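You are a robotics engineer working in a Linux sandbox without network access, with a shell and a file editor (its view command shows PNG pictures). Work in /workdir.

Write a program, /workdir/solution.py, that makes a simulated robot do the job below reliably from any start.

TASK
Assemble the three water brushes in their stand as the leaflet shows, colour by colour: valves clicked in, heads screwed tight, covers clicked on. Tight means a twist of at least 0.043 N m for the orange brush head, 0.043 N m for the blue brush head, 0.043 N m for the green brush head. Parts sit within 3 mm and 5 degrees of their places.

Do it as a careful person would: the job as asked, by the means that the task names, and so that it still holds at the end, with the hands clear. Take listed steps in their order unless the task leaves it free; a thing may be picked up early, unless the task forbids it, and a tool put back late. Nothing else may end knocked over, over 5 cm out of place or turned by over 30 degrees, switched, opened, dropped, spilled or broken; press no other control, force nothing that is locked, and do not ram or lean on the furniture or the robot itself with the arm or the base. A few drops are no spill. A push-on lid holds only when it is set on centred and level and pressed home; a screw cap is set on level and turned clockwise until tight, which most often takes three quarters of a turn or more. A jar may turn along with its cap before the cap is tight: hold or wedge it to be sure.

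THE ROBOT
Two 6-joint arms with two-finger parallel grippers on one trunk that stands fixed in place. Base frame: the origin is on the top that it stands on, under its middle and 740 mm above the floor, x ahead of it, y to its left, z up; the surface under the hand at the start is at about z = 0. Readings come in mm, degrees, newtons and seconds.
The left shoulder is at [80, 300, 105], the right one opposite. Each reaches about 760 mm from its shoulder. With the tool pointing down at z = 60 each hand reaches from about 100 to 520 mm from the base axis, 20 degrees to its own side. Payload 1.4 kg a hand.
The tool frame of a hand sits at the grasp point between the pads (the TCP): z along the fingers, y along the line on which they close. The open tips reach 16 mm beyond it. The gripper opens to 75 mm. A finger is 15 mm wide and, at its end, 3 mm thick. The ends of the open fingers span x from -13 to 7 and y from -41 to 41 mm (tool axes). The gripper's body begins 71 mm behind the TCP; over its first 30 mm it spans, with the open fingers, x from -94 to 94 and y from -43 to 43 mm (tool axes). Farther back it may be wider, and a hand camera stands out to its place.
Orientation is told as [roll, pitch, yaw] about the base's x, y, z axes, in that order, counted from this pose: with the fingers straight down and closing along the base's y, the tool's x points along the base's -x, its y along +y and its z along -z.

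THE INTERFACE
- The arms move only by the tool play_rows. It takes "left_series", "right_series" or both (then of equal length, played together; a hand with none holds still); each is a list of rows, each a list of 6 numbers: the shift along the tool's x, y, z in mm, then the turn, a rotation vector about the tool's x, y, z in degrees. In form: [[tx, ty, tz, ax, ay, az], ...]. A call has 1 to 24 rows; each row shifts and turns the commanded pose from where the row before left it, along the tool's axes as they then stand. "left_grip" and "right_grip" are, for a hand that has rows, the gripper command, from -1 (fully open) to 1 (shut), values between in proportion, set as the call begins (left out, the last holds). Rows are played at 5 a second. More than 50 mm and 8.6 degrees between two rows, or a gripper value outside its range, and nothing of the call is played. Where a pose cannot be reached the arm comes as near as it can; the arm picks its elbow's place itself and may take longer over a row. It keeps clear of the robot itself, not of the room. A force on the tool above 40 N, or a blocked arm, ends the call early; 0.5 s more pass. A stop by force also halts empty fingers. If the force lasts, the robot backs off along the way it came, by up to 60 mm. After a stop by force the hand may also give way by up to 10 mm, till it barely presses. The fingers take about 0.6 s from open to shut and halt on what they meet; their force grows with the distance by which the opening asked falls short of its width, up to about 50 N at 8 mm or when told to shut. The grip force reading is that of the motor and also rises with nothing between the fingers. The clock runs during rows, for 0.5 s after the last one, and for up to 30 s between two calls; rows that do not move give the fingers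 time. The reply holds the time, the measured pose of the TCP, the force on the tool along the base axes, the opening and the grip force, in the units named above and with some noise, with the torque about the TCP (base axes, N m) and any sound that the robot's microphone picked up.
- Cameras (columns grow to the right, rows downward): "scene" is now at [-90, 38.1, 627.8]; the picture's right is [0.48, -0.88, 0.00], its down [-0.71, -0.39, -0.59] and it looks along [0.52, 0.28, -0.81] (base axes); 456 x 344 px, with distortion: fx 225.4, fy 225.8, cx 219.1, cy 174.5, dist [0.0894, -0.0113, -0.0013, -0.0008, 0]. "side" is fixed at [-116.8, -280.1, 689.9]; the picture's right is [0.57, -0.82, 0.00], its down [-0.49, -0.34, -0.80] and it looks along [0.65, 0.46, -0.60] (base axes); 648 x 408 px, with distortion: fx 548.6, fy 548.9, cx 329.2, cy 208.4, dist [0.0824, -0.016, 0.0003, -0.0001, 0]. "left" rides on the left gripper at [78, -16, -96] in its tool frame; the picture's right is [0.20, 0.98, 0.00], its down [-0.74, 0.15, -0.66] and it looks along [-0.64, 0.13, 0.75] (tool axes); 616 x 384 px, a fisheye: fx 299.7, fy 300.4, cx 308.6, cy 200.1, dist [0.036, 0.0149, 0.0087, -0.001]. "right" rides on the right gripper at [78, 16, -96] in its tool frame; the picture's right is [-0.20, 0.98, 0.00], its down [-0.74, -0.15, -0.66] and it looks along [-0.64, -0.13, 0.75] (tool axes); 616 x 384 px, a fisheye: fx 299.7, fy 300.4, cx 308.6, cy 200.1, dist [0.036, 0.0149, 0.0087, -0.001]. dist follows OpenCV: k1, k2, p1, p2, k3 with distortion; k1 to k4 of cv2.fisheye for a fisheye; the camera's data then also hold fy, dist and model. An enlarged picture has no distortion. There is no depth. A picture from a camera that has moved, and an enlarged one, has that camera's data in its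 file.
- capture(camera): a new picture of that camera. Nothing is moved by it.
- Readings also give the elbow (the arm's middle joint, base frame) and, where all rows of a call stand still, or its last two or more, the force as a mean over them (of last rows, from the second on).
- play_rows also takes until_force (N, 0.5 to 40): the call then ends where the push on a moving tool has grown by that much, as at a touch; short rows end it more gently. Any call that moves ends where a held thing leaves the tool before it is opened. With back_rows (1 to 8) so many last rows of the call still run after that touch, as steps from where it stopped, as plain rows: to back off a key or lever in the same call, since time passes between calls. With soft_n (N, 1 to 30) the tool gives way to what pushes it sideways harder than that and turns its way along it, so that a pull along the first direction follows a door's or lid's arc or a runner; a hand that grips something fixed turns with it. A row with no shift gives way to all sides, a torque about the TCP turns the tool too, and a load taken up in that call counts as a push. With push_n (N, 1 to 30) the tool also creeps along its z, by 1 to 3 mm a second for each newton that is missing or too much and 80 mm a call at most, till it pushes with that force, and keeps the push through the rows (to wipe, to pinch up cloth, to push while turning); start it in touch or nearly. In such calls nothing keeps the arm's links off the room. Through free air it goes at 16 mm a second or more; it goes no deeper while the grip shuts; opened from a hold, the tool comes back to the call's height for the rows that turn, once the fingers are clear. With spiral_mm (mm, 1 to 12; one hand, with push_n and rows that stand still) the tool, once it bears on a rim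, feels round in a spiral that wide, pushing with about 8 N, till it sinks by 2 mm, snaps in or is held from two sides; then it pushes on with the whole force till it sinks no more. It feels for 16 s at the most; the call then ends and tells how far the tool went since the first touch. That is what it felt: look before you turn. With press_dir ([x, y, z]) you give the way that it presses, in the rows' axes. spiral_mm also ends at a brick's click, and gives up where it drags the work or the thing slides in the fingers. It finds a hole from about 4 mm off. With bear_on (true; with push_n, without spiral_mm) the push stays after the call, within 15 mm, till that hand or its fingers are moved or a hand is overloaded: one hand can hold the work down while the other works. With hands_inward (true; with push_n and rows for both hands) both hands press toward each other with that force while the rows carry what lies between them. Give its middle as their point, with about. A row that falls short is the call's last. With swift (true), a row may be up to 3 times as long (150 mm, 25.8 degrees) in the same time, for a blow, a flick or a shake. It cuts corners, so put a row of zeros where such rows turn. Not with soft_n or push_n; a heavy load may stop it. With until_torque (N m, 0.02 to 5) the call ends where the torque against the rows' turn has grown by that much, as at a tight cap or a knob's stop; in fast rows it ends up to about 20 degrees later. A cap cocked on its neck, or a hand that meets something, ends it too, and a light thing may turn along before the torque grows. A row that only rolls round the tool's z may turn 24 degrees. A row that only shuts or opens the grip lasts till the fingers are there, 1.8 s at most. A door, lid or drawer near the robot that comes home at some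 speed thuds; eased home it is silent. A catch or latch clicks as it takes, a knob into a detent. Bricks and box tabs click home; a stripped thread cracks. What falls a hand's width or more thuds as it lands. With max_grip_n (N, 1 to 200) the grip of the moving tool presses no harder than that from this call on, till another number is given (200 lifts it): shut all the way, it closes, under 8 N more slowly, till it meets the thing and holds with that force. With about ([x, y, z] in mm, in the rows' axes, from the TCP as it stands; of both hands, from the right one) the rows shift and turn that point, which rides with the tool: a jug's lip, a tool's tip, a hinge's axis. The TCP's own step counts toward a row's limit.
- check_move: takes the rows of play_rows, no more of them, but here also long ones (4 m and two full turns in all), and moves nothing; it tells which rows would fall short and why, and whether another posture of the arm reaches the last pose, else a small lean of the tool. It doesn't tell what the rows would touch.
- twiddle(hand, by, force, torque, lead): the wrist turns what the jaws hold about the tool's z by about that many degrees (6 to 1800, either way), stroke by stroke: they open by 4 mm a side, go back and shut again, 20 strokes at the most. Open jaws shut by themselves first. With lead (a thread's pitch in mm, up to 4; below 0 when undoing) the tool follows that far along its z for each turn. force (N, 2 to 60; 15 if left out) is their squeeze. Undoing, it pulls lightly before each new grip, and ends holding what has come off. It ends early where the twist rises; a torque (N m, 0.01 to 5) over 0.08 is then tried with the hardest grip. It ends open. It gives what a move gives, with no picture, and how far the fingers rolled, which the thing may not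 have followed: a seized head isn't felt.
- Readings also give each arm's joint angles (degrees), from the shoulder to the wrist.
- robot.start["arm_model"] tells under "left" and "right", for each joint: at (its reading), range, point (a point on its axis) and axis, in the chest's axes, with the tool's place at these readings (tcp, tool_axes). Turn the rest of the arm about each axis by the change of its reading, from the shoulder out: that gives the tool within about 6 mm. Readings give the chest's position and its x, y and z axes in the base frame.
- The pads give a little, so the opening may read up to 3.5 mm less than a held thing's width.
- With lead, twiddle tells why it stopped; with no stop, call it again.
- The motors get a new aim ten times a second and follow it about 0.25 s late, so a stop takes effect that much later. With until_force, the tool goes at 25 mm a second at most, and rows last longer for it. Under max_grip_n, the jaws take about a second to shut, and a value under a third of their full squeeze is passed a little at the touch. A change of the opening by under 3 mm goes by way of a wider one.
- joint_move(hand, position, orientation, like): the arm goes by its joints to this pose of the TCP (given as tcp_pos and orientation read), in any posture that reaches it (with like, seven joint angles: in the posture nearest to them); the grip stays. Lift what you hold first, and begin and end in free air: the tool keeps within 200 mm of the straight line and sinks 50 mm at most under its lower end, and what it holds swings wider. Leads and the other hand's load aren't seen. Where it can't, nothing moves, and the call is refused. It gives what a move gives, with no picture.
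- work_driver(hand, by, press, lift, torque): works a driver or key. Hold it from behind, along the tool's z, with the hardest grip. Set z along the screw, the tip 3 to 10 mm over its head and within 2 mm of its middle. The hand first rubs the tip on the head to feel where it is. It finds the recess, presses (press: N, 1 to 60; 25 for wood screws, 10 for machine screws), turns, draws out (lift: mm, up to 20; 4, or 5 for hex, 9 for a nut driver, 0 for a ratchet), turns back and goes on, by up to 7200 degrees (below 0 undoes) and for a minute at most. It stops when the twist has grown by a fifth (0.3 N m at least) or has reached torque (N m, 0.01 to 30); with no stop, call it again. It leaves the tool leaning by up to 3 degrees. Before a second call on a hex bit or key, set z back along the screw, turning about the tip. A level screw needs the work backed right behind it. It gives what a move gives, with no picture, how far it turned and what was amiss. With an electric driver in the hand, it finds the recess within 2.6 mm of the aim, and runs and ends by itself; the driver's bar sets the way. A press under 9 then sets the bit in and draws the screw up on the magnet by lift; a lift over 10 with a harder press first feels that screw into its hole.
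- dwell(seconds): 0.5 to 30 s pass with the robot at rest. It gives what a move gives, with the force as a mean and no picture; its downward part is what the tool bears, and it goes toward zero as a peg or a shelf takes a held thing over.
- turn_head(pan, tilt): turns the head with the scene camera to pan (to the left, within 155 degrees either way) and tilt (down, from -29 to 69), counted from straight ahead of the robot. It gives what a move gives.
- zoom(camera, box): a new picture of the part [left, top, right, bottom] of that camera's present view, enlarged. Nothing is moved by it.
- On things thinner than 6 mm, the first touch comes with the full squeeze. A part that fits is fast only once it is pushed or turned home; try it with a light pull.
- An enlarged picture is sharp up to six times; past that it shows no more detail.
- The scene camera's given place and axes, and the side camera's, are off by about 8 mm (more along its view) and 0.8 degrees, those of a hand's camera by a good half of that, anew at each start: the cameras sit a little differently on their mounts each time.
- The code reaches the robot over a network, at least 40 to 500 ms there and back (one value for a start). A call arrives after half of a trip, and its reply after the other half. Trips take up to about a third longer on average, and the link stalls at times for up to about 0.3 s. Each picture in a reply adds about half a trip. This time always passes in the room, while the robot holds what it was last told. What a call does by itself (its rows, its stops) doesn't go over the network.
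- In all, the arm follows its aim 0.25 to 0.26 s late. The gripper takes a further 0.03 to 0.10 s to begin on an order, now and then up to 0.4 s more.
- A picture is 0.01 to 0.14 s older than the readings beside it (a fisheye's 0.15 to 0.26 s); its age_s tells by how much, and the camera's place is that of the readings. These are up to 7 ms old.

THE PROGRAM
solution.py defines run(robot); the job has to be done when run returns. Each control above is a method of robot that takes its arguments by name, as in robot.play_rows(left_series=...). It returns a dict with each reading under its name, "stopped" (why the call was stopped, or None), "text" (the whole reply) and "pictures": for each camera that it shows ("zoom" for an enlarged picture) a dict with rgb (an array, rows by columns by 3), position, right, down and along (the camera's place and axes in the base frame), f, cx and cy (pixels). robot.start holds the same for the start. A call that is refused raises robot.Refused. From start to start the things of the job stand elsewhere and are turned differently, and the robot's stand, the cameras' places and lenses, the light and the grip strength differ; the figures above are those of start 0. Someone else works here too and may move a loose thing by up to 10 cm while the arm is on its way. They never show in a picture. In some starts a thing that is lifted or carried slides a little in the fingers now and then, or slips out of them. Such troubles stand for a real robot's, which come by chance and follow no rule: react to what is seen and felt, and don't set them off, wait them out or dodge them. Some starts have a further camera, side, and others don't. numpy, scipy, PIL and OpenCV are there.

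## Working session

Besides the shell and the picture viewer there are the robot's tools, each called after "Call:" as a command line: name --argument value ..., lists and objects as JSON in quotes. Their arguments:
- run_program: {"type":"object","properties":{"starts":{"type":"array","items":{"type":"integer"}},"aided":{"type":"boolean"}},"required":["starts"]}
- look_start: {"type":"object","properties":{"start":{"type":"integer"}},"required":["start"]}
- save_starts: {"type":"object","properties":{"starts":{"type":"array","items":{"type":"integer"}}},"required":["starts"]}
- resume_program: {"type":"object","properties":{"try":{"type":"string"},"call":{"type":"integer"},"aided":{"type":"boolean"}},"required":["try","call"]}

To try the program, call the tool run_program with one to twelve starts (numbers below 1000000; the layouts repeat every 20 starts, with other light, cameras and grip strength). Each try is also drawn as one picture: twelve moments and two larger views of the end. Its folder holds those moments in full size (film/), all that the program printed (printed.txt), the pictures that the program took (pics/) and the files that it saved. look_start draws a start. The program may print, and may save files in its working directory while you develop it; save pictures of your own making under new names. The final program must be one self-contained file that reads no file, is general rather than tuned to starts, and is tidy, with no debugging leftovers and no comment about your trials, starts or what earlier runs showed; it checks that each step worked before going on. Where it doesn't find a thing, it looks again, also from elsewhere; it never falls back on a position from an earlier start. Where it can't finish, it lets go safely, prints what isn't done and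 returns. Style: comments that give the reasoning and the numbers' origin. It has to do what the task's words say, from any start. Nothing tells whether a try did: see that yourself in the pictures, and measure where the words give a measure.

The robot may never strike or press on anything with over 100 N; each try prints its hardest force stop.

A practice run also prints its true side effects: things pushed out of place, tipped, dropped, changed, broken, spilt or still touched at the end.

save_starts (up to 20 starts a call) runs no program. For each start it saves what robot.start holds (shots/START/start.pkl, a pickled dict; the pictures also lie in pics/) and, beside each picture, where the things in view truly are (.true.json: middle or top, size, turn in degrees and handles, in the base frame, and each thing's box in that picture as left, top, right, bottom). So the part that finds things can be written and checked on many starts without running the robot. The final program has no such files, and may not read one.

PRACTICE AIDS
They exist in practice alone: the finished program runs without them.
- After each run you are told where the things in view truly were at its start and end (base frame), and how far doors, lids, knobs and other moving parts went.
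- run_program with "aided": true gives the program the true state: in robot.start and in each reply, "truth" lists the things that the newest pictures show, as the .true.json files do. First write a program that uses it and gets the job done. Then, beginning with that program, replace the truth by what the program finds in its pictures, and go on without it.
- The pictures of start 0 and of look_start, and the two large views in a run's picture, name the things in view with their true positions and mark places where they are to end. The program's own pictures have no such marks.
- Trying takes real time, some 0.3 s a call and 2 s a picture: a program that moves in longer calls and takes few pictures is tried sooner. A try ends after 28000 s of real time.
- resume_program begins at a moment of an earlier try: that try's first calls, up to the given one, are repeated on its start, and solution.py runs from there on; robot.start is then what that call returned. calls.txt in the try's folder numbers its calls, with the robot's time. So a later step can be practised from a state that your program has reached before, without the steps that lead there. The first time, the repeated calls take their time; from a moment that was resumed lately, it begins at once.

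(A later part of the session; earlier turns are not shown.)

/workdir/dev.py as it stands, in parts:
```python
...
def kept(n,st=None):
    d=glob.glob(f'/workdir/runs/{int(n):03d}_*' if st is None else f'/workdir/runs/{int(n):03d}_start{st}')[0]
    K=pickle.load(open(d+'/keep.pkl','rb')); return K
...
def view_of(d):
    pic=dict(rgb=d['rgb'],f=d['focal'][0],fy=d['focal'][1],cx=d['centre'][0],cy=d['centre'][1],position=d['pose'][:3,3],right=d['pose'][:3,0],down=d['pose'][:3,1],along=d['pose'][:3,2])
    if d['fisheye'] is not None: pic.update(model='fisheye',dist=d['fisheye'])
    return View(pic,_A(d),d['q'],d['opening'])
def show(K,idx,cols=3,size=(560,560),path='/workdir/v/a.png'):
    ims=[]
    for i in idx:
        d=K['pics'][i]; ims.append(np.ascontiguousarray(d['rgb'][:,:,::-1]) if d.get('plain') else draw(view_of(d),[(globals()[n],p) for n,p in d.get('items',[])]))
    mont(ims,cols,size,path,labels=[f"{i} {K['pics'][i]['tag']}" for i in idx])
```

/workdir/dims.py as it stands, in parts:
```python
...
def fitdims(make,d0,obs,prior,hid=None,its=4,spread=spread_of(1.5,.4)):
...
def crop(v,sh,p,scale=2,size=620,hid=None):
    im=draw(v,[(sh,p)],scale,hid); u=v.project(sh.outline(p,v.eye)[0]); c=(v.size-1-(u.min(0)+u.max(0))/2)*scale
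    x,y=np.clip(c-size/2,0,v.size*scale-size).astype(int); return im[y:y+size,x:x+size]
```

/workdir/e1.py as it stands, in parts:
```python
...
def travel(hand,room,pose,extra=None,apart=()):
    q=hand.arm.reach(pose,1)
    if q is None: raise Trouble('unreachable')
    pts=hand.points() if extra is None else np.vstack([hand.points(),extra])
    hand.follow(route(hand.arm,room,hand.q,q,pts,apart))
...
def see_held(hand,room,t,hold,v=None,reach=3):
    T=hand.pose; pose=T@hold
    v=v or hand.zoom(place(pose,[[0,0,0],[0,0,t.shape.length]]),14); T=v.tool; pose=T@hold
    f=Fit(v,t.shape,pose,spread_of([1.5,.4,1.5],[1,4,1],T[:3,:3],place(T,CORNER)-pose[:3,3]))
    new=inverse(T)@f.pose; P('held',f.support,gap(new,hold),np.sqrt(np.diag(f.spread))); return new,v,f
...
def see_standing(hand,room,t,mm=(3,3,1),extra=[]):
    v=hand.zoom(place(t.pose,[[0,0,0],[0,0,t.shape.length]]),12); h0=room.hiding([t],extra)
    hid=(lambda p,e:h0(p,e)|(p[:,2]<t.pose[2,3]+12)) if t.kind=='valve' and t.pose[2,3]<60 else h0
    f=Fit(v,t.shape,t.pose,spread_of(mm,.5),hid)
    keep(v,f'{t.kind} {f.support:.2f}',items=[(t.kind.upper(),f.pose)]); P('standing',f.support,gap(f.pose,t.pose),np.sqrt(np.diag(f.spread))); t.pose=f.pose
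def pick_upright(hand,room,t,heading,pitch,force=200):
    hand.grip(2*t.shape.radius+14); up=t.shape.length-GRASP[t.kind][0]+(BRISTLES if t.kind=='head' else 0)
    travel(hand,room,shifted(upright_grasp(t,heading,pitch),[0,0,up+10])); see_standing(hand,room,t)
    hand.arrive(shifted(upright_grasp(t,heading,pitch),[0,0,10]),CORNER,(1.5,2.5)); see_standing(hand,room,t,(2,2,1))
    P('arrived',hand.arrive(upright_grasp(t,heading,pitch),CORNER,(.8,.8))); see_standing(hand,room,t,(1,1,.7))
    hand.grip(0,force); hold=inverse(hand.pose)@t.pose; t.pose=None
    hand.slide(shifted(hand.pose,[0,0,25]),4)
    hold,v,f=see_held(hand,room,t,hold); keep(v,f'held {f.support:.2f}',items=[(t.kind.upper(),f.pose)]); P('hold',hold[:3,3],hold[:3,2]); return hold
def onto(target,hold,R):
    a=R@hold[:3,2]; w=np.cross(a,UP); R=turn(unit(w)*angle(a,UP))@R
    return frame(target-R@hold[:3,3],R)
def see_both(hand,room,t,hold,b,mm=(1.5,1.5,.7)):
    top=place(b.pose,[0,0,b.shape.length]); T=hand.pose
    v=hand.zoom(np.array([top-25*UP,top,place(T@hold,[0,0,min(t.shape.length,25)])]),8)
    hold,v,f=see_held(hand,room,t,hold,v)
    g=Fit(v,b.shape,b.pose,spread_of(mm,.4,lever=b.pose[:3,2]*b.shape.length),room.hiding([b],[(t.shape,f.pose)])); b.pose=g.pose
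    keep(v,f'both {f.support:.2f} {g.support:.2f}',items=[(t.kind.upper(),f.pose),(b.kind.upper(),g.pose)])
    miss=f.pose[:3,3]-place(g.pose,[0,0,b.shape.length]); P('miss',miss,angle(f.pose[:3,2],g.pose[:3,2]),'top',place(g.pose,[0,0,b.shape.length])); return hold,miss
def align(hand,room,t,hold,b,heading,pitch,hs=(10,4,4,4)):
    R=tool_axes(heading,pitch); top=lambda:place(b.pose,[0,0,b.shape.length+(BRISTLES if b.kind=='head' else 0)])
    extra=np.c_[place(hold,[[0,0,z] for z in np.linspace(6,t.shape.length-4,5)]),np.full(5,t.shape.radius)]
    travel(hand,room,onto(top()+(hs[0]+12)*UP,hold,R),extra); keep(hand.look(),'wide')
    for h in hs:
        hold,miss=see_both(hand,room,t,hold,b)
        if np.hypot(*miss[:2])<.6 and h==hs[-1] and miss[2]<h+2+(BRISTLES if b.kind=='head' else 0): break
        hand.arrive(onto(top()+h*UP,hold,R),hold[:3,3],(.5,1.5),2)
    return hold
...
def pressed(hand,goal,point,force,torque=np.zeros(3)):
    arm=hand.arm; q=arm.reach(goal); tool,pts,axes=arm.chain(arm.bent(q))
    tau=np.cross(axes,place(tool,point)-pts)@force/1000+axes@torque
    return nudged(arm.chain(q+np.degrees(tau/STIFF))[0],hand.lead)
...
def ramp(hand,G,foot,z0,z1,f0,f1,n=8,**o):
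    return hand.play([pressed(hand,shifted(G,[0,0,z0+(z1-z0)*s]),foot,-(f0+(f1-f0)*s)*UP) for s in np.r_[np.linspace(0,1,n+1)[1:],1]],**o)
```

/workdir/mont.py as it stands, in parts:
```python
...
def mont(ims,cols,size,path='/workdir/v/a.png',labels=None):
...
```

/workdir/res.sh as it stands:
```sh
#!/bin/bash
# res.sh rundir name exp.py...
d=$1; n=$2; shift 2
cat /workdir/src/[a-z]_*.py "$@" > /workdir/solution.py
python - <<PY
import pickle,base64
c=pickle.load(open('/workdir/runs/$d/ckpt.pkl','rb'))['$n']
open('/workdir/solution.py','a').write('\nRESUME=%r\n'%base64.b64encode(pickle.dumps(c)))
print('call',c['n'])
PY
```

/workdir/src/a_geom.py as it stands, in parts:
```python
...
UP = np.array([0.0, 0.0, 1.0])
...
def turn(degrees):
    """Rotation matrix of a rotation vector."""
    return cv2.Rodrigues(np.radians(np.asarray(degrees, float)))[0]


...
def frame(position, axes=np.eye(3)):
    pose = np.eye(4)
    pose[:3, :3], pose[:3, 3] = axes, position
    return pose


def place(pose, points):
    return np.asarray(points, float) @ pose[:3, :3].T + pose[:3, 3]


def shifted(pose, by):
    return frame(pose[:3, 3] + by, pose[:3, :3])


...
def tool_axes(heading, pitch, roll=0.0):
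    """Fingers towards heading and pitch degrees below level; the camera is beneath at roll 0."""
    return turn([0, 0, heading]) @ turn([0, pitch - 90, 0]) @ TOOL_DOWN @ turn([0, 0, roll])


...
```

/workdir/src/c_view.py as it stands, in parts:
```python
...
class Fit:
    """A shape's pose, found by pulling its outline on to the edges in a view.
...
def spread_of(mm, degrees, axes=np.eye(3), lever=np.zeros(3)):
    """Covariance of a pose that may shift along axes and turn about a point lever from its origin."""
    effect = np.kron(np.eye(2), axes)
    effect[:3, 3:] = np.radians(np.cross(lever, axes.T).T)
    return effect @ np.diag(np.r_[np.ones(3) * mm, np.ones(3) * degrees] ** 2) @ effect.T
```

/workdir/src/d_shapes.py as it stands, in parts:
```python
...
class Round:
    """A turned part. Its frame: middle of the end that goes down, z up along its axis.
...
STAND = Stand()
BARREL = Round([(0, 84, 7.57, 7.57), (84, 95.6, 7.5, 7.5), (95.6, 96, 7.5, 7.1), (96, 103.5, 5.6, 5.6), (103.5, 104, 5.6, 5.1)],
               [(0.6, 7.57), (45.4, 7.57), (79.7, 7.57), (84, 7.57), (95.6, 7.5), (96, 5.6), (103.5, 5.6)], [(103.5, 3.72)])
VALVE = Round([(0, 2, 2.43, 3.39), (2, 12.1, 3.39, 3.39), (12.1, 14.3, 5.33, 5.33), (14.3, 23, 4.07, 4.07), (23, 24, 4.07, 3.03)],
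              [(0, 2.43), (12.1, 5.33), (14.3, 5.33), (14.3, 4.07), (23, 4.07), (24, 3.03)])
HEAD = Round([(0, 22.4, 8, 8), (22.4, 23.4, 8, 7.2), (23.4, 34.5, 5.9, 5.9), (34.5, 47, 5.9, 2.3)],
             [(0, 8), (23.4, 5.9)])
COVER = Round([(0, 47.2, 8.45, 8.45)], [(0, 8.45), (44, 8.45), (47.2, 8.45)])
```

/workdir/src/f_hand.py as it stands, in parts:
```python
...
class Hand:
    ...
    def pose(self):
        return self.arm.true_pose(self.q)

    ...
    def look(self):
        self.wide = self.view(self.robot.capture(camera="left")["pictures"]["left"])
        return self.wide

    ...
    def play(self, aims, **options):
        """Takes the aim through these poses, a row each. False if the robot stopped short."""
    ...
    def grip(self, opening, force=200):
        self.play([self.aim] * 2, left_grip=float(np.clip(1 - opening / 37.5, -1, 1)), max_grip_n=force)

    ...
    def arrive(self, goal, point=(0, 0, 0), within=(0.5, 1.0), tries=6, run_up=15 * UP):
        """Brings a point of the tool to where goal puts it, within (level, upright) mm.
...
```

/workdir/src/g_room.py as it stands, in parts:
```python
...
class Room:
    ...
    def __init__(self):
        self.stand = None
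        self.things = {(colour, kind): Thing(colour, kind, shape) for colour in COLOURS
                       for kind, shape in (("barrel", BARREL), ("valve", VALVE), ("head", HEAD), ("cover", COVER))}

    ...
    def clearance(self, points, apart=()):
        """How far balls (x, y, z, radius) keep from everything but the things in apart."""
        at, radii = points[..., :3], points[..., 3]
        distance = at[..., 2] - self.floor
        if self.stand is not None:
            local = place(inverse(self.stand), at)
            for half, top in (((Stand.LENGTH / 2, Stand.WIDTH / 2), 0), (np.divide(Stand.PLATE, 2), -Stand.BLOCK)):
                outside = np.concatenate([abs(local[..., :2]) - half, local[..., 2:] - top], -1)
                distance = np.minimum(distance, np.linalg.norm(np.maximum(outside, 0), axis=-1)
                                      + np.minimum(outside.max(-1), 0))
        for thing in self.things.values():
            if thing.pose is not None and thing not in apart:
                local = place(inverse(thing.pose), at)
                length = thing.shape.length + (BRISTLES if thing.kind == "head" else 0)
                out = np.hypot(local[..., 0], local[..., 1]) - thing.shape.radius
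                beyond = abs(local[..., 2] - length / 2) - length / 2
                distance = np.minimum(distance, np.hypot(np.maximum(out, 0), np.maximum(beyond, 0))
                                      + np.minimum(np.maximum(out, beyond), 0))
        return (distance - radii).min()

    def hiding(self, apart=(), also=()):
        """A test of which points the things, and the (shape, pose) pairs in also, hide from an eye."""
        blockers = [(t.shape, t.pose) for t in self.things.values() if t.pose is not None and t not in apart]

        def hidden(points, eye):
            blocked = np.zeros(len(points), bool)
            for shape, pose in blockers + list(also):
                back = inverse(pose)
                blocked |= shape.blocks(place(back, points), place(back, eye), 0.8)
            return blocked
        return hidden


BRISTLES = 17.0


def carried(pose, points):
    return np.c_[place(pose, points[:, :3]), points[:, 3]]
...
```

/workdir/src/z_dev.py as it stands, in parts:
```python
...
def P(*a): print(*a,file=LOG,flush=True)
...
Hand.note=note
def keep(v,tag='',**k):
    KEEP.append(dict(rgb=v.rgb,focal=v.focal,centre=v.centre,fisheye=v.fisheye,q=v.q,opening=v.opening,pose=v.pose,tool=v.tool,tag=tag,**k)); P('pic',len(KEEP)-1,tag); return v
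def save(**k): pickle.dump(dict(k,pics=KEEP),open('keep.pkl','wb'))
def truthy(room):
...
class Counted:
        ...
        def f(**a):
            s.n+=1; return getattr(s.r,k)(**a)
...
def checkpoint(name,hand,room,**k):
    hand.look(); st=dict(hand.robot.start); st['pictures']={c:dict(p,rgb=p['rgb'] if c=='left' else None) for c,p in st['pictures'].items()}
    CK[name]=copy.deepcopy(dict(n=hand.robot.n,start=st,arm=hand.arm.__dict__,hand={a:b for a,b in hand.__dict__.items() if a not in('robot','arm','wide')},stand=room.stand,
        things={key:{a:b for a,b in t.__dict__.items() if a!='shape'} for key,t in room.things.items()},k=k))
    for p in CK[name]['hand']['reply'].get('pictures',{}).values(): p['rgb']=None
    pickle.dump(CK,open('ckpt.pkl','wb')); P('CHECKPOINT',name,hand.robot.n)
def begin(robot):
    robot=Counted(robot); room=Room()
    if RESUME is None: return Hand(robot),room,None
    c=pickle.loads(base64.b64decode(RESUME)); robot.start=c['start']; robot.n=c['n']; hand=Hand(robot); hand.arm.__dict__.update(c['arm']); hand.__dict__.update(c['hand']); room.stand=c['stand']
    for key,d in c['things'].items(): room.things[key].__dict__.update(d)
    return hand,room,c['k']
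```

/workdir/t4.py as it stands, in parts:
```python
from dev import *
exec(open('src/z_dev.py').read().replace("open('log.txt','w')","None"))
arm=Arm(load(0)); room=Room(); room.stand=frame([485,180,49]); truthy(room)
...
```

View /workdir/v/a.png

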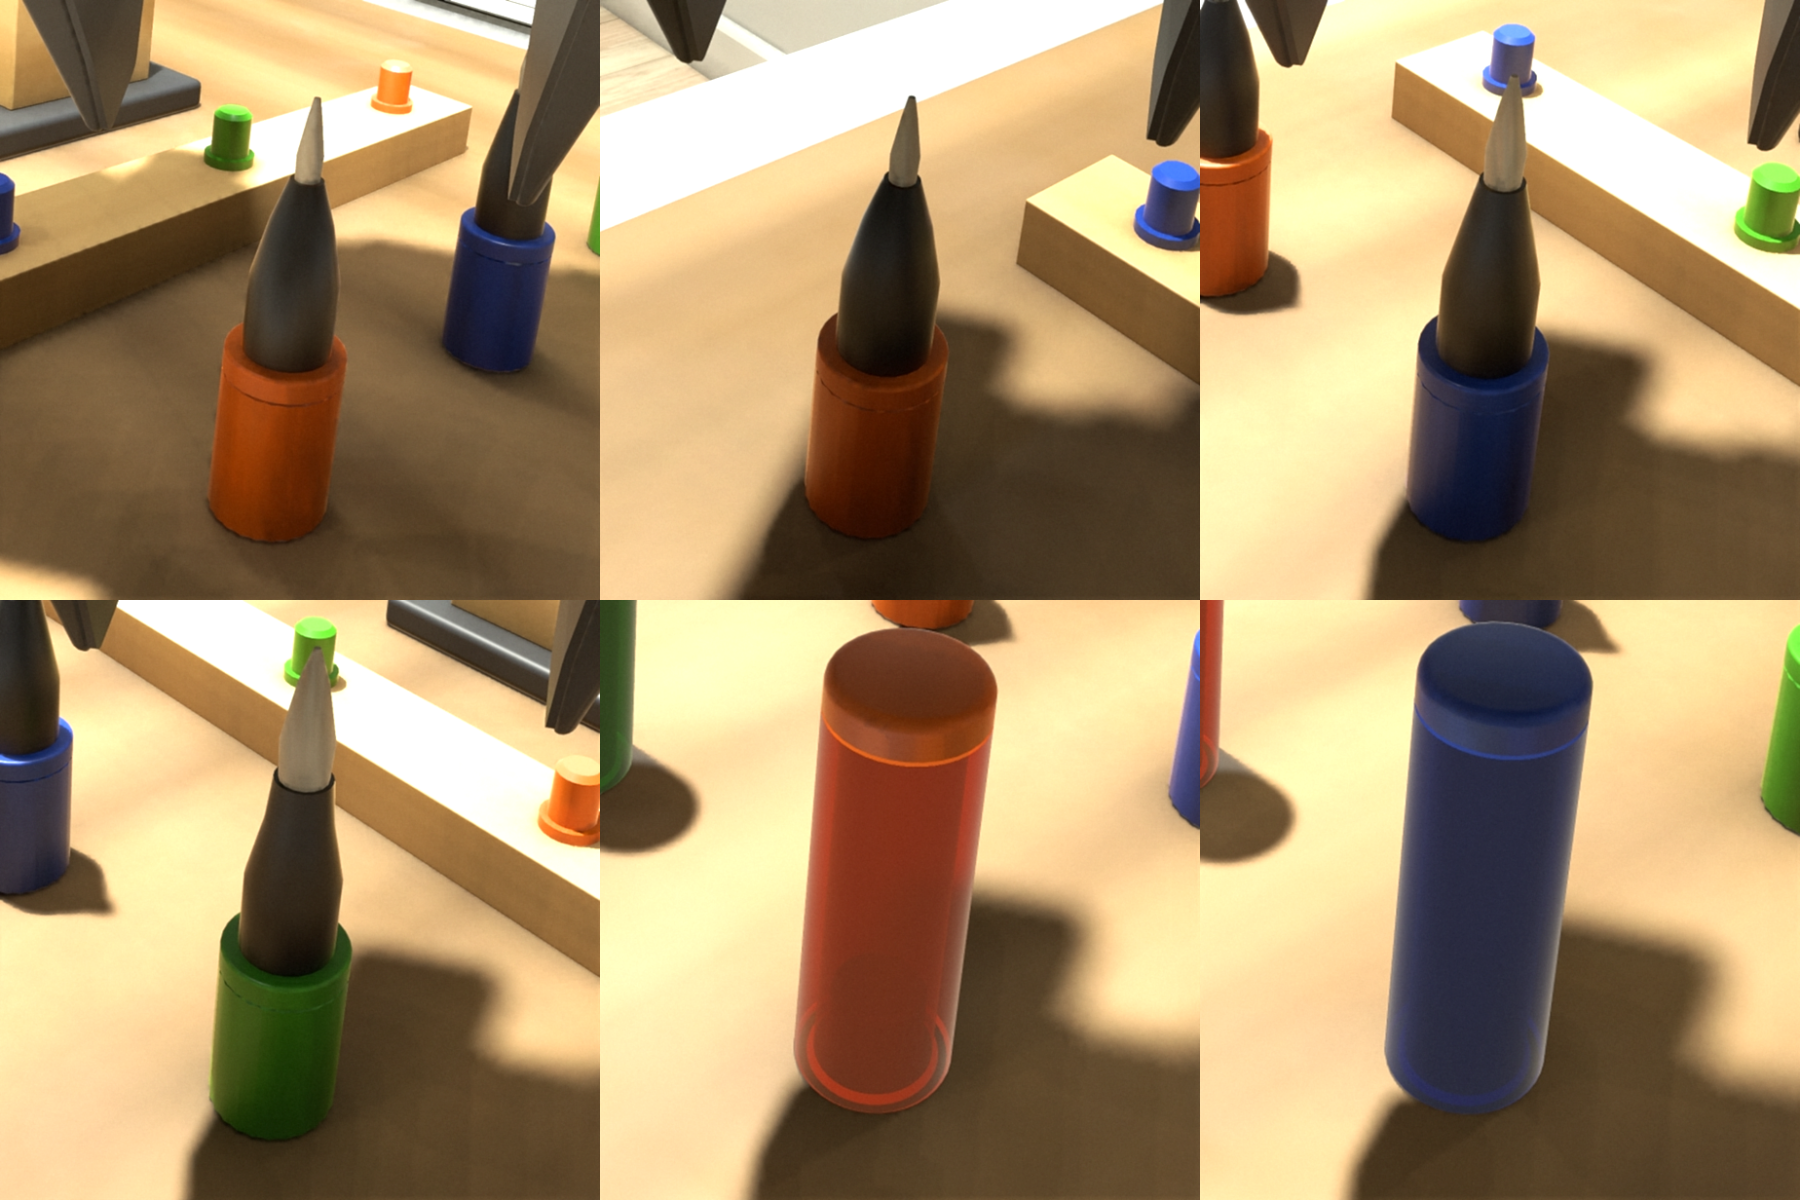

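```bash
cd /workdir; cat > t9.py <<'E'
from dims import *
e=.0137
K=kept(32); ims=[]
def mk(r,g,c,rs,k,t,rt,b0,m,b1,m2,b2,L,b3):
    return Round([(0,c-.7,r,r),(c-.7,c,r,r-.7),(c,k,rs,rs),(k,t,rs,rt),(t,m,b0,b1),(m,m2,b1,b2),(m2,L,b2,b3)],[(0,r),(g,r),(c,rs),(t,b0),(L,b3)])
for col,L,rt in (('orange',59,2.0),('blue',62,2.4),('green',65,3.1)):
    O=[(view_of(d),d['items'][0][1]) for d in K['pics'] if d['key']==(col,'head')]
    sh,ps=fitdims(mk,dict(r=8+e,g=20,c=23+e,rs=6+e,k=34+e,t=47+e,rt=rt+e,b0=rt-.4+e,m=47+.25*(L-47)+e,b1=rt-.3,m2=47+.65*(L-47)+e,b2=rt*.6,L=L+e,b3=.4+e),O,dict(L=.05,r=.05,m=.5,m2=.5),its=6,spread=spread_of(2.5,.25))
    ims+=[crop(v,sh,p,1,616) for (v,_),p in zip(O,ps)][:2]; print([p[:3,3] for p in ps])
O=[(view_of(d),d['items'][0][1]) for d in K['pics'] if d['key'][1]=='cover']
sh,ps=fitdims(lambda r,g,c,L,ch,b:Round([(0,L-ch,r,r),(L-ch,L,r,r-c)],[(b,r),(g,r),(L,r-c)]),dict(r=8.5+e,g=43.5,c=.8,L=48+e,ch=.8,b=.1),O,dict(L=.01,b=.01),its=6,spread=spread_of(2.5,.25))
ims+=[crop(v,sh,p,1,616) for (v,_),p in zip(O,ps)][:2];print([p[:3,3] for p in ps])
mont(ims,4,(480,480))
E
python t9.py
```

```text
[0.92, 0.93, 0.93]
{'r': 8.03, 'g': 20.13, 'c': 23.13, 'rs': 5.87, 'k': 33.97, 't': 46.89, 'rt': 2.26, 'b0': 1.66, 'm': 50.13, 'b1': 1.73, 'm2': 54.79, 'b2': 0.98, 'L': 59.01, 'b3': 0.18}
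[array([265.07, 254.05,   8.12]), array([264.65, 250.47,   8.86]), array([265.58, 254.46,  10.12])]
[0.93, 0.87]
{'r': 8.04, 'g': 19.94, 'c': 23.21, 'rs': 5.9, 'k': 33.11, 't': 47.08, 'rt': 2.69, 'b0': 2.27, 'm': 50.81, 'b1': 2.41, 'm2': 56.88, 'b2': 1.37, 'L': 62.01, 'b3': 0.0}
[array([264.25, 190.  ,   9.34]), array([265.79, 194.2 ,  10.07])]
[0.93, 0.9, 0.9]
{'r': 8.01, 'g': 20.16, 'c': 23.21, 'rs': 5.87, 'k': 32.48, 't': 47.03, 'rt': 3.14, 'b0': 3.03, 'm': 51.88, 'b1': 3.29, 'm2': 59.16, 'b2': 1.91, 'L': 65.01, 'b3': 0.03}
[array([264.57, 132.23,   8.28]), array([263.86, 129.32,   9.97]), array([265.69, 132.46,   8.16])]
[0.85, 0.94, 0.85, 0.87, 0.85, 0.88]
{'r': 8.48, 'g': 43.58, 'c': 0.9, 'L': 48.01, 'ch': 0.8, 'b': 0.1}
[array([200.97, 192.23,   6.12]), array([201.27, 130.37,   7.12]), array([200.33, 132.05,   7.72]), array([200.99, 130.07,   6.56]), array([202.1 , 252.16,   6.13]), array([201.65, 252.53,   6.59])]
```

```bash
cd /workdir; cat > t10.py <<'E'
from dims import *
def head(k,rt,b0,b1,L,s=1):
    return Round(np.array([(0,22.5,8.03,8.03),(22.5,23.2,8.03,7.3),(23.2,k,5.88,5.88),(k,47,5.88,rt),(47,47+.26*(L-47),b0,b1),(47+.26*(L-47),47+.66*(L-47),b1,.57*b1),(47+.66*(L-47),L,.57*b1,.2)])*s,np.array([(0,8.03),(20.1,8.03),(23.2,5.88),(47,b0)])*s)
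K=kept(30); sh=head(33.1,2.69,2.27,2.41,62)
for i in (0,1,3):
    d=K['pics'][i]; v=view_of(d); f=Fit(v,sh,d['items'][0][1],spread_of(3,.3 if i<3 else 3)); print(round(f.support,2),f.pose[:3,3],f.pose[:3,2],v.eye,np.sqrt(np.diag(f.spread)))
K=kept(27)
for i in (12,13,14):
    d=K['pics'][i]; v=view_of(d); p=d['items'][0][1]; f=Fit(v,VALVE,p,spread_of(3,.3),lambda P,e:P[:,2]<p[2,3]+12); print(round(f.support,2),f.pose[:3,3],v.eye,np.sqrt(np.diag(f.spread)))
E
python t10.py
```

```text
0.93 [264.29 191.2    9.27] [0. 0. 1.] [138.3  175.83 143.86] [0.14 0.03 0.17 0.04 0.14 0.3 ]
0.73 [263.92 191.66   8.32] [0.01 0.   1.  ] [137.83 175.36  89.55] [0.15 0.03 0.09 0.05 0.21 0.3 ]
0.96 [262.48 191.58  30.76] [ 0.01 -0.    1.  ] [135.59 176.92 100.43] [0.14 0.04 0.08 0.07 0.27 3.  ]
0.97 [332.66 251.92   5.42] [205.41 258.8  104.25] [0.26 0.06 0.17 0.16 0.21 0.3 ]
0.97 [332.61 252.6    5.61] [206.18 259.88  98.2 ] [0.26 0.06 0.15 0.16 0.21 0.3 ]
0.84 [332.45 252.01   5.83] [204.96 259.51  87.49] [0.26 0.05 0.13 0.15 0.21 0.3 ]
```

```bash
cd /workdir; python - <<'E'
s=open('src/d_shapes.py').read()
a=s.index('HEAD = Round'); 
s=s[:a]+'''COVER = Round([(0, 47.3, 8.5, 8.5), (47.3, 48.1, 8.5, 7.6)], [(0.1, 8.5), (43.7, 8.5), (48.1, 7.6)])


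def head_shape(knee, nozzle, root, belly, length):
    """A collar, a dark ferrule that narrows from knee to nozzle, and a tuft of bristles."""
    tuft = 48.1 + np.array([0, 0.26, 0.66, 1]) * (length - 48.1)
    return Round([(0, 23, 8.2, 8.2), (23, 23.7, 8.2, 7.5), (23.7, knee, 6, 6), (knee, 48.1, 6, nozzle),
                  (*tuft[:2], root, belly), (*tuft[1:3], belly, 0.57 * belly), (*tuft[2:], 0.57 * belly, 0.2)],
                 [(0, 8.2), (20.6, 8.2), (23.7, 6), (48.1, root)])


HEADS = {"orange": head_shape(34.7, 2.3, 1.7, 1.77, 60.4), "blue": head_shape(33.9, 2.75, 2.3, 2.47, 63.4),
         "green": head_shape(33.2, 3.2, 3.1, 3.37, 66.5)}


'''
open('src/d_shapes.py','w').write(s)
s=open('src/g_room.py').read()
s=s.replace('("head", HEAD)','("head", HEADS[colour])').replace('thing.shape.length + (BRISTLES if thing.kind == "head" else 0)','thing.shape.length').replace('BRISTLES = 17.0\n\n\n','')
open('src/g_room.py','w').write(s)
s=open('e1.py').read()
s=s.replace("+(BRISTLES if t.kind=='head' else 0)","").replace("+(BRISTLES if b.kind=='head' else 0)","").replace("min(t.shape.length,25)","t.shape.length").replace("(t.kind.upper(),","(t.shape,").replace("(b.kind.upper(),","(b.shape,")
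open('e1.py','w').write(s)
s=open('src/z_dev.py').read()
s=s.replace("def keep(v,tag='',**k):\n","def keep(v,tag='',**k):\n    if 'items' in k: k['items']=[(n if isinstance(n,str) else next(a for a,b in dict(BARREL=BARREL,VALVE=VALVE,COVER=COVER,STAND=STAND,**{f'HEADS[{c!r}]':h for c,h in HEADS.items()}).items() if b is n),p) for n,p in k['items']]\n")
s+='''def truth(hand,*names):
    T=hand.robot.capture(camera='side').get('truth') or []
    P('TRUTH',[(x['name'].replace(' brush',''),x['centre'],x['yaw'],x['tilt'],x['foot_top_z']) for x in T if any(n in x['name'] for n in names)])
'''
open('src/z_dev.py','w').write(s)
s=open('dev.py').read().replace("globals()[n]","eval(n)"); open('dev.py','w').write(s)
E
cat >> e1.py <<'E'
def swing(hand,G,foot,a0,a1,F,step=5,**o):
    c=place(G,foot); n=int(abs(a1-a0)/step)+1
    return hand.play([pressed(hand,frame(c)@frame([0,0,0],turn([0,0,a]))@frame(-c)@G,foot,np.array(F,float)) for a in np.r_[np.linspace(a0,a1,n+1)[1:],a1]],**o)
E
cat > x8.py <<'E'
def run(robot):
    hand,room,K=begin(robot); arm=hand.arm
    try:
        b=room.things['blue','barrel']; t=room.things['blue','head']
        hold=pick_upright(hand,room,t,0,60)
        R=tool_axes(45,60); top=lambda: place(b.pose,[0,0,104])
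        extra=np.c_[place(hold,[[0,0,z] for z in np.linspace(6,40,5)]),np.full(5,8)]
        travel(hand,room,onto(top()+34*UP,hold,R),extra); keep(hand.look(),'wide')
        for h in (18,16,16):
            hold,miss=see_both(hand,room,t,hold,b); hand.arrive(onto(top()+h*UP,hold,R),hold[:3,3],(.5,1.5),2)
        hold,miss=see_both(hand,room,t,hold,b); 
        foot=hold[:3,3]; G=onto(top(),hold,R); rel=lambda: place(hand.pose,foot)-top(); z,f=16,0
        for z1,f1 in ((2,.5),(-3,1),(-5,3)):
            ramp(hand,G,foot,z,z1,f,f1); z,f=z1,f1; P('REL',f,rel()); see_both(hand,room,t,hold,b); truth(hand,'blue brush')
        checkpoint('head_on',hand,room,hold=hold,G=G)
        G=shifted(G,-5*UP)
        for a in range(0,-130,-25):
            swing(hand,G,foot,a,a-25,[0,0,-3]); P('REL',a-25,rel()); see_both(hand,room,t,hold,b); truth(hand,'blue brush')
    finally: save()
E
./res.sh 028_start0 valve e1.py x8.py
```

```text
call 135
```

Call:
resume_program --try "028_start0" --call 135 --aided true

```text
start 0: the program crashed; ended at 413 s after 49 calls; force stops 0; side effects: brushes head blue is still touched; picture: runs/033_start0/film.png
truly, at the start (base frame, mm): orange brush barrel middle [721.0, 189.0, 22.0], turned 90.0 degrees; blue brush barrel middle [721.0, 129.0, 22.0], turned 90.0 degrees; green brush barrel middle [721.0, 249.0, 22.0], turned 90.0 degrees; orange brush valve middle [335.0, 130.0, 22.0], turned 180.0 degrees; orange brush head middle [270.0, 250.0, 39.0], turned 180.0 degrees; orange bristle cover middle [205.0, 190.0, 33.0], turned 180.0 degrees; blue brush valve middle [335.0, 250.0, 22.0], turned 180.0 degrees; blue brush head middle [270.0, 190.0, 40.0], turned 180.0 degrees; blue bristle cover middle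 [205.0, 130.0, 33.0], turned 180.0 degrees; green brush valve middle [335.0, 190.0, 22.0], turned 180.0 degrees; green brush head middle [270.0, 130.0, 42.0], turned 180.0 degrees; green bristle cover middle [205.0, 250.0, 33.0], turned 180.0 degrees; water brush stand middle [485.0, 180.0, 29.0], turned 180.0 degrees; brush project board middle [485.0, 160.0, 12.0], turned 180.0 degrees; water brush leaflet middle [538.0, -149.0, 133.0], turned 178.0 degrees
truly, at the end (base frame, mm): orange brush barrel middle [721.0, 189.0, 22.0], turned 90.0 degrees; blue brush barrel middle [484.0, 180.0, 69.0], turned -117.0 degrees; green brush barrel middle [721.0, 249.0, 22.0], turned 90.0 degrees; orange brush valve middle [335.0, 130.0, 22.0], turned -180.0 degrees; orange brush head middle [270.0, 250.0, 39.0], turned -180.0 degrees; orange bristle cover middle [205.0, 190.0, 33.0], turned 180.0 degrees; blue brush head middle [484.0, 181.0, 148.0], turned 100.0 degrees; blue bristle cover middle [205.0, 130.0, 33.0], turned 180.0 degrees; green brush valve middle [335.0, 190.0, 22.0], turned -180.0 degrees; green brush head middle [270.0, 130.0, 42.0], turned 180.0 degrees; green bristle cover middle [205.0, 250.0, 33.0], turned 180.0 degrees; water brush stand middle [485.0, 180.0, 29.0], turned 180.0 degrees; brush project board middle [485.0, 160.0, 12.0], turned 180.0 degrees; water brush leaflet middle [538.0, -149.0, 133.0], turned 178.0 degrees
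Traceback (most recent call last):
  File "solution.py", line 957, in run
    swing(hand,G,foot,a,a-25,[0,0,-3]); P('REL',a-25,rel()); see_both(hand,room,t,hold,b); truth(hand,'blue brush')
    ~~~~~^^^^^^^^^^^^^^^^^^^^^^^^^^^^^
  File "solution.py", line 939, in swing
    return hand.play([pressed(hand,frame(c)@frame([0,0,0],turn([0,0,a]))@frame(-c)@G,foot,np.array(F,float)) for a in np.r_[np.linspace(a0,a1,n+1)[1:],a1]],**o)
                      ~~~~~~~^^^^^^^^^^^^^^^^^^^^^^^^^^^^^^^^^^^^^^^^^^^^^^^^^^^^^^^^^^^^^^^^^^^^^^^^^^^^^^^
  File "solution.py", line 923, in pressed
    arm=hand.arm; q=arm.reach(goal); tool,pts,axes=arm.chain(arm.bent(q))
                                                             ~~~~~~~~^^^
  File "solution.py", line 121, in bent
    tool, points, axes = self.chain(q)
                         ~~~~~~~~~~^^^
  File "solution.py", line 111, in chain
    for point, axis, by in zip(self.points, self.axes, q - self.zero):
                                                       ~~^~~~~~~~~~~
TypeError: unsupported operand type(s) for -: 'NoneType' and 'float'
```

```bash
cd /workdir; ls runs | tail -1; grep -vE "^pic" runs/033_start0/log.txt | cut -c1-260 | tail -72
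```

```text
033_start0
   . 0.0  [393.33 296.14 108.44] lead  F [-0.4, 0.1, 0.7] [0.0, 0.02, -0.03] g 74.9 0.0 
   . 330.5  [479.14 182.38 165.01] lead [0.7 0.6 0.8] F [0.4, 0.6, 0.3] [-0.02, 0.01, 0.01] g 30.8 0.1 
   . 335.5  [257.96 190.5   95.8 ] lead [1.7 0.7 0.3] F [0.4, 0.5, 0.2] [-0.02, 0.04, -0.06] g 30.8 0.1 
standing 0.8768614986343957 [ 0.55  0.1   0.66 -0.2  -0.07  0.  ] [0.17 0.03 0.21 0.04 0.2  0.5 ]
   . 340.7  [260.49 188.9   42.17] lead [ 1.   1.8 -1.6] F [0.2, 1.3, 0.5] [0.02, -0.01, 0.0] g 30.8 0.1 
   . 344.6  [259.76 191.39  39.17] lead [ 1.4  1.5 -1.1] F [0.3, -0.2, 0.5] [0.0, 0.01, 0.03] g 30.8 0.1 
standing 0.9126819896358923 [ 0.29  1.47  0.5   0.14  0.34 -0.  ] [0.24 0.04 0.11 0.07 0.37 0.5 ]
   . 348.6  [261.   192.87  29.64] lead [ 0.7  1.4 -0.9] F [-0.1, 0.5, -0.4] [0.02, -0.02, 0.0] g 30.8 0.1 
arrived True
standing 0.9414081885721394 [-0.53 -0.13  0.23 -0.04 -0.19  0.  ] [0.27 0.05 0.09 0.08 0.4  0.5 ]
   . 350.7  [260.81 192.68  29.56] lead [ 0.9  1.6 -0.8] F [0.7, -0.4, -0.1] [-0.01, -0.03, -0.02] g 15.2 50.4 
   . 353.0  [260.68 193.12  52.2 ] lead [1.  1.1 1.5] F [-0.5, 0.1, 0.1] [-0.01, -0.01, -0.01] g 15.2 50.1 
held 0.9628367902663765 [ 0.13  0.23 -1.21  0.15  0.45 -0.22] [0.17 0.06 0.09 0.07 0.32 0.98]
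hold [ 6.29  0.02 21.56] [-0.51  0.01 -0.86]
   . 359.3  [429.15 163.04 166.27] lead [ 1.6  3.4 -0.4] F [-4.5, 2.0, -2.9] [-0.07, -0.03, -0.09] g 15.2 50.0 
   . 361.8  [476.97 173.59 175.19] lead [ 2.   3.3 -1.8] F [-3.5, 2.0, -1.7] [-0.05, 0.01, -0.02] g 15.2 49.7 
held 0.966550280575556 [-0.19  0.07  0.46 -0.12  0.57  0.05] [0.17 0.22 0.14 0.37 0.31 0.99]
miss [-2.96 -5.56 34.86] 1.5333584067676274 top [484.2  183.14 117.57]
   . 366.2  [479.12 177.05 154.23] lead [1.7 2.9 2.5] F [1.5, -0.2, -0.3] [-0.05, 0.02, 0.01] g 15.2 49.9 
   . 370.4  [480.41 177.64 155.61] lead [1.2 3.7 4. ] F [3.4, -1.9, 2.0] [-0.04, -0.02, 0.0] g 15.2 50.0 
held 0.9385674453624524 [-0.12  0.06 -0.01 -0.16 -0.42  0.07] [0.15 0.2  0.13 0.32 0.26 0.99]
miss [ 0.46 -1.88 15.57] 0.21238388782832096 top [483.66 183.19 117.83]
   . 374.9  [478.39 178.85 155.5 ] lead [2.5 3.2 3.6] F [1.2, -0.9, 0.9] [-0.01, 0.04, -0.04] g 15.2 50.0 
   . 378.8  [480.42 179.41 156.97] lead [1.5 2.5 2.4] F [1.2, -1.0, 1.3] [-0.01, 0.02, -0.01] g 15.2 50.0 
held 0.9617427709266321 [ 0.09  0.01 -0.06 -0.07  0.2   0.04] [0.15 0.2  0.13 0.33 0.27 0.99]
miss [ 0.59  0.01 16.64] 0.8434755354402452 top [483.6  183.06 117.6 ]
   . 383.3  [478.99 179.23 155.41] lead [2.3 2.1 3. ] F [1.2, 0.0, 0.6] [0.04, 0.04, 0.0] g 15.2 50.2 
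   . 387.2  [480.61 178.23 156.19] lead [1.2 2.6 2.3] F [2.1, 0.3, 1.5] [0.01, 0.05, -0.02] g 15.2 49.8 
held 0.9441877213997658 [-0.05  0.04  0.02 -0.07 -0.11  0.03] [0.15 0.2  0.13 0.32 0.27 0.99]
miss [ 1.18 -0.13 16.17] 0.3710737553760702 top [483.66 182.5  117.53]
   . 390.3  [478.91 179.3  139.76] lead [1.5 1.  2.6] F [-3.3, 1.2, -2.1] [0.02, -0.07, 0.08] g 15.2 49.4 
REL 0.5 [-0.74  1.29  0.25]
held 0.9769458396337753 [ 0.3  -0.07 -0.39  0.   -0.02  0.03] [0.11 0.15 0.1  0.28 0.23 0.99]
miss [-0.57 -0.23 -0.06] 0.7113754384068312 top [483.24 182.17 117.55]
TRUTH [('blue barrel', [485.0, 180.0, 69.0], -85.0, 0, [17.0, 121.0]), ('blue valve', [485.0, 180.0, 121.0], 161.0, 0, [109.0, 132.0]), ('blue head', [484.0, 179.0, 152.0], -135.0, 1, [120.0, 183.0])]
   . 393.7  [478.29 178.42 137.11] lead [ 1.3  1.8 -1.6] F [-1.9, 1.6, -0.4] [0.01, -0.01, -0.03] g 15.2 49.8 
REL 1 [-0.84  0.71 -2.42]
held 0.9724336319826566 [ 0.32 -0.06 -0.41 -0.01  0.02  0.03] [0.11 0.14 0.09 0.28 0.23 0.99]
miss [-0.05 -0.03 -3.34] 0.889557941589054 top [482.38 182.12 117.81]
TRUTH [('blue barrel', [484.0, 179.0, 70.0], -85.0, 1, [18.0, 122.0]), ('blue valve', [484.0, 179.0, 121.0], 161.0, 0, [109.0, 133.0]), ('blue head', [484.0, 179.0, 149.0], -135.0, 0, [118.0, 180.0])]
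   . 397.1  [478.16 178.52 135.79] lead [-1.8  1.3 -9.3] F [2.0, -0.3, 4.8] [0.03, 0.06, -0.01] g 15.2 50.1 
REL 3 [-0.1  0.8 -4. ]
held 0.9796757314368889 [ 0.32 -0.06 -0.41 -0.03 -0.01  0.04] [0.11 0.15 0.09 0.28 0.23 0.99]
miss [ 0.27  0.37 -3.68] 1.1229025351553548 top [481.84 181.57 116.87]
TRUTH [('blue barrel', [484.0, 179.0, 69.0], -85.0, 1, [17.0, 121.0]), ('blue valve', [484.0, 179.0, 121.0], 161.0, 0, [109.0, 132.0]), ('blue head', [484.0, 179.0, 148.0], -135.0, 1, [117.0, 179.0])]
CHECKPOINT head_on 169
   . 400.6  [476.84 180.28 135.3 ] lead [ -4.4   3.3 -10.3] F [1.3, -0.9, 4.0] [0.03, 0.06, 0.03] g 15.2 49.5 
REL -25 [ 0.61  1.11 -3.53]
held 0.9687722030575071 [ 0.46 -0.05 -0.49 -0.03  0.21  0.04] [0.16 0.11 0.09 0.17 0.33 0.99]
miss [ 0.11  0.1  -3.69] 1.1806646993976369 top [481.54 181.96 116.41]
TRUTH [('blue barrel', [484.0, 179.0, 69.0], -89.0, 1, [17.0, 121.0]), ('blue head', [484.0, 179.0, 148.0], -160.0, 1, [117.0, 179.0])]
   . 403.5  [476.68 183.19 135.57] lead [ -5.9   4.  -11.6] F [3.8, -2.1, 4.4] [0.03, 0.04, 0.06] g 15.2 50.1 
REL -50 [ 1.19  0.96 -2.81]
held 0.9535252490257 [ 0.53 -0.02 -0.55 -0.09  0.31  0.07] [0.17 0.06 0.09 0.08 0.36 0.99]
miss [ 0.18  0.11 -3.87] 1.3358793917073646 top [481.53 182.67 116.86]
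TRUTH [('blue barrel', [485.0, 180.0, 69.0], -93.0, 1, [17.0, 121.0]), ('blue head', [484.0, 180.0, 148.0], 176.0, 1, [117.0, 179.0])]
   . 406.6  [476.79 185.35 135.24] lead [ -5.    5.  -11.1] F [0.3, -0.8, 1.2] [-0.03, -0.03, 0.01] g 15.2 50.0 
REL -75 [ 0.73 -0.19 -3.56]
held 0.8809961573773827 [ 0.09  0.03 -0.29 -0.31 -2.03  0.17] [0.15 0.08 0.1  0.16 0.32 0.99]
miss [ 0.52 -0.12 -3.83] 1.110433971177165 top [481.38 182.93 116.52]
TRUTH [('blue barrel', [484.0, 180.0, 69.0], -100.0, 1, [17.0, 121.0]), ('blue head', [483.0, 181.0, 148.0], 150.0, 1, [117.0, 179.0])]
   . 409.5  [478.01 187.07 135.13] lead [-2.8  5.6 -9.9] F [-1.6, -0.7, 0.6] [0.01, -0.04, 0.02] g 15.2 50.1 
REL -100 [ 0.41 -0.82 -3.31]
held 0.9541881847989393 [ 0.6  -0.11 -0.6   0.03  0.34  0.03] [0.13 0.13 0.09 0.27 0.24 0.99]
miss [-0.01 -0.03 -3.97] 1.3157417254562151 top [481.19 183.17 116.43]
TRUTH [('blue barrel', [484.0, 180.0, 69.0], -108.0, 1, [17.0, 121.0]), ('blue head', [483.0, 181.0, 148.0], 125.0, 1, [116.0, 179.0])]
   . 412.4  [480.36 187.37 135.24] lead [ 0.2  6.5 -8.5] F [-1.8, -0.7, 1.6] [-0.03, -0.03, 0.0] g 15.2 50.1 
REL -125 [ 0.54 -1.71 -3.16]
held 0.9518129001209678 [ 0.55 -0.05 -0.52 -0.03  0.37  0.04] [0.08 0.16 0.09 0.35 0.12 0.99]
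miss [ 0.12 -0.17 -4.14] 1.6409919219521765 top [481.38 182.99 116.68]
TRUTH [('blue barrel', [484.0, 180.0, 69.0], -117.0, 1, [17.0, 121.0]), ('blue head', [484.0, 181.0, 148.0], 100.0, 1, [116.0, 179.0])]
```

```bash
cd /workdir; cat >> e1.py <<'E'
def yawed(G,foot,a):
    c=place(G,foot); return frame(c)@frame([0,0,0],turn([0,0,a]))@frame(-c)@G
def axial(hand,foot):
    r=hand.reply; T=hand.pose; return np.array(r['left_wrist_torque'])+np.cross(T[:3,3]-place(T,foot),r['left_contact_force'])/1000
E
cat > x8.py <<'E'
def run(robot):
    hand,room,K=begin(robot); arm=hand.arm
    try:
        b=room.things['blue','barrel']; t=room.things['blue','head']; hold=K['hold']; foot=hold[:3,3]
        top=lambda: place(b.pose,[0,0,104]); rel=lambda: place(hand.pose,foot)-top(); G=shifted(K['G'],-4*UP); f=3
        for k,F in enumerate((6,6,6,10,10,10,10,10)):
            ramp(hand,G,foot,0,0,f,F,4)
            for a in (0,-60):
                swing(hand,G,foot,a,a-60,[0,0,-F]); P('AX',axial(hand,foot)); truth(hand,'blue brush')
            ramp(hand,yawed(G,foot,-120),foot,0,0,F,0,4); h,miss=see_both(hand,room,t,hold,b); f=0
            hand.grip(27); swing(hand,G,foot,-120,0,[0,0,0],7); hand.play([hand.aim],left_grip=1,max_grip_n=200); hand.play([hand.aim]); 
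            if k in (2,4): checkpoint(f'stroke{k}',hand,room,hold=hold,G=K['G'])
    finally: save()
E
./res.sh 033_start0 head_on e1.py x8.py
```

```text
call 169
```

Call:
resume_program --try "033_start0" --call 169 --aided true

```text
start 0: the program ran to its end; ended at 555 s after 90 calls; force stops 0; side effects: brushes head blue is still touched; picture: runs/034_start0/film.png
truly, at the start (base frame, mm): orange brush barrel middle [721.0, 189.0, 22.0], turned 90.0 degrees; blue brush barrel middle [721.0, 129.0, 22.0], turned 90.0 degrees; green brush barrel middle [721.0, 249.0, 22.0], turned 90.0 degrees; orange brush valve middle [335.0, 130.0, 22.0], turned 180.0 degrees; orange brush head middle [270.0, 250.0, 39.0], turned 180.0 degrees; orange bristle cover middle [205.0, 190.0, 33.0], turned 180.0 degrees; blue brush valve middle [335.0, 250.0, 22.0], turned 180.0 degrees; blue brush head middle [270.0, 190.0, 40.0], turned 180.0 degrees; blue bristle cover middle [205.0, 130.0, 33.0], turned 180.0 degrees; green brush valve middle [335.0, 190.0, 22.0], turned 180.0 degrees; green brush head middle [270.0, 130.0, 42.0], turned 180.0 degrees; green bristle cover middle [205.0, 250.0, 33.0], turned 180.0 degrees; water brush stand middle [485.0, 180.0, 29.0], turned 180.0 degrees; brush project board middle [485.0, 160.0, 12.0], turned 180.0 degrees; water brush leaflet middle [538.0, -149.0, 133.0], turned 178.0 degrees
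truly, at the end (base frame, mm): orange brush barrel middle [721.0, 189.0, 22.0], turned 90.0 degrees; blue brush barrel middle [485.0, 179.0, 69.0], turned 27.0 degrees; green brush barrel middle [721.0, 249.0, 22.0], turned 90.0 degrees; orange brush valve middle [335.0, 130.0, 22.0], turned -180.0 degrees; orange brush head middle [270.0, 250.0, 39.0], turned 180.0 degrees; orange bristle cover middle [205.0, 190.0, 33.0], turned 180.0 degrees; blue brush head middle [486.0, 179.0, 144.0], turned -12.0 degrees; blue bristle cover middle [205.0, 130.0, 33.0], turned 180.0 degrees; green brush valve middle [335.0, 190.0, 22.0], turned -180.0 degrees; green brush head middle [270.0, 130.0, 42.0], turned 180.0 degrees; green bristle cover middle [205.0, 250.0, 33.0], turned 180.0 degrees; water brush stand middle [485.0, 180.0, 29.0], turned 180.0 degrees; brush project board middle [485.0, 160.0, 12.0], turned 180.0 degrees; water brush leaflet middle [538.0, -149.0, 133.0], turned 178.0 degrees
```

```bash
cd /workdir; ls runs | tail -1; grep -E "^(TRUTH|AX|miss|CHECK)|heard" runs/034_start0/log.txt | cut -c1-260 | sed "s/('blue valve[^)]*), //"
```

```text
034_start0
AX [0.02 0.04 0.01]
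TRUTH [('blue barrel', [484.0, 180.0, 69.0], -92.0, 1, [17.0, 121.0]), ('blue head', [484.0, 180.0, 148.0], 166.0, 1, [116.0, 179.0])]
AX [ 0.05 -0.03  0.02]
TRUTH [('blue barrel', [485.0, 181.0, 69.0], -100.0, 1, [17.0, 121.0]), ('blue head', [484.0, 181.0, 147.0], 105.0, 1, [116.0, 178.0])]
miss [-0.16  0.61 -3.78] 0.282450131466307 top [483.14 181.7  116.85]
AX [0.   0.05 0.04]
TRUTH [('blue barrel', [485.0, 180.0, 69.0], -107.0, 1, [17.0, 121.0]), ('blue head', [484.0, 179.0, 147.0], 46.0, 1, [116.0, 178.0])]
AX [-0.12 -0.11  0.06]
TRUTH [('blue barrel', [485.0, 181.0, 69.0], -115.0, 1, [17.0, 121.0]), ('blue head', [483.0, 181.0, 147.0], -14.0, 1, [116.0, 178.0])]
miss [-0.07  0.34 -4.49] 0.9535490024093891 top [482.39 181.9  116.77]
AX [0.05 0.07 0.04]
TRUTH [('blue barrel', [485.0, 179.0, 69.0], -123.0, 1, [17.0, 121.0]), ('blue head', [485.0, 179.0, 146.0], -74.0, 1, [115.0, 178.0])]
AX [-0.01 -0.04  0.02]
TRUTH [('blue barrel', [485.0, 180.0, 69.0], -131.0, 1, [17.0, 121.0]), ('blue head', [483.0, 180.0, 146.0], -135.0, 1, [115.0, 177.0])]
miss [ 0.05  0.13 -5.19] 1.1591561913107336 top [481.73 181.72 117.05]
CHECKPOINT stroke2 203
AX [-0.01 -0.01  0.04]
TRUTH [('blue barrel', [485.0, 180.0, 69.0], -139.0, 1, [17.0, 121.0]), ('blue head', [484.0, 179.0, 146.0], 166.0, 1, [115.0, 177.0])]
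AX [-0.01 -0.08  0.04]
TRUTH [('blue barrel', [485.0, 180.0, 69.0], -146.0, 1, [17.0, 121.0]), ('blue head', [483.0, 179.0, 145.0], 106.0, 1, [114.0, 177.0])]
miss [ 0.23 -0.29 -6.04] 1.4589112841477176 top [481.92 181.67 117.26]
AX [-0.01 -0.05  0.03]
TRUTH [('blue barrel', [485.0, 179.0, 69.0], -154.0, 1, [17.0, 121.0]), ('blue head', [484.0, 178.0, 145.0], 46.0, 1, [114.0, 176.0])]
AX [-0.01 -0.   -0.  ]
TRUTH [('blue barrel', [484.0, 180.0, 69.0], -162.0, 1, [17.0, 121.0]), ('blue head', [483.0, 179.0, 145.0], -14.0, 1, [114.0, 176.0])]
miss [ 0.39 -0.62 -6.82] 1.5598894940331034 top [481.63 181.59 117.38]
CHECKPOINT stroke4 226
AX [0.02 0.03 0.01]
TRUTH [('blue barrel', [485.0, 179.0, 69.0], -169.0, 1, [17.0, 121.0]), ('blue head', [484.0, 177.0, 145.0], -74.0, 1, [113.0, 176.0])]
AX [ 0.03 -0.02  0.04]
TRUTH [('blue barrel', [485.0, 180.0, 69.0], -177.0, 1, [17.0, 121.0]), ('blue head', [483.0, 179.0, 144.0], -134.0, 1, [113.0, 176.0])]
miss [ 0.42 -0.65 -7.46] 1.229603698431598 top [481.39 181.01 117.69]
AX [0.1  0.01 0.05]
TRUTH [('blue barrel', [485.0, 179.0, 69.0], 177.0, 1, [17.0, 121.0]), ('blue head', [484.0, 178.0, 144.0], 167.0, 1, [113.0, 175.0])]
AX [-0.   -0.04  0.06]
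TRUTH [('blue barrel', [485.0, 179.0, 69.0], 145.0, 1, [17.0, 121.0]), ('blue head', [483.0, 179.0, 144.0], 108.0, 1, [113.0, 175.0])]
miss [ 0.45 -0.77 -7.96] 1.4243527593944305 top [481.18 180.77 117.52]
AX [-0.03 -0.15  0.05]
TRUTH [('blue barrel', [485.0, 179.0, 69.0], 87.0, 1, [17.0, 121.0]), ('blue head', [484.0, 178.0, 144.0], 48.0, 1, [113.0, 175.0])]
AX [0.02 0.   0.02]
TRUTH [('blue barrel', [485.0, 179.0, 69.0], 27.0, 1, [17.0, 121.0]), ('blue head', [483.0, 178.0, 144.0], -12.0, 1, [113.0, 175.0])]
miss [ 0.53 -0.91 -8.11] 1.559451328057807 top [481.14 180.43 117.62]
```

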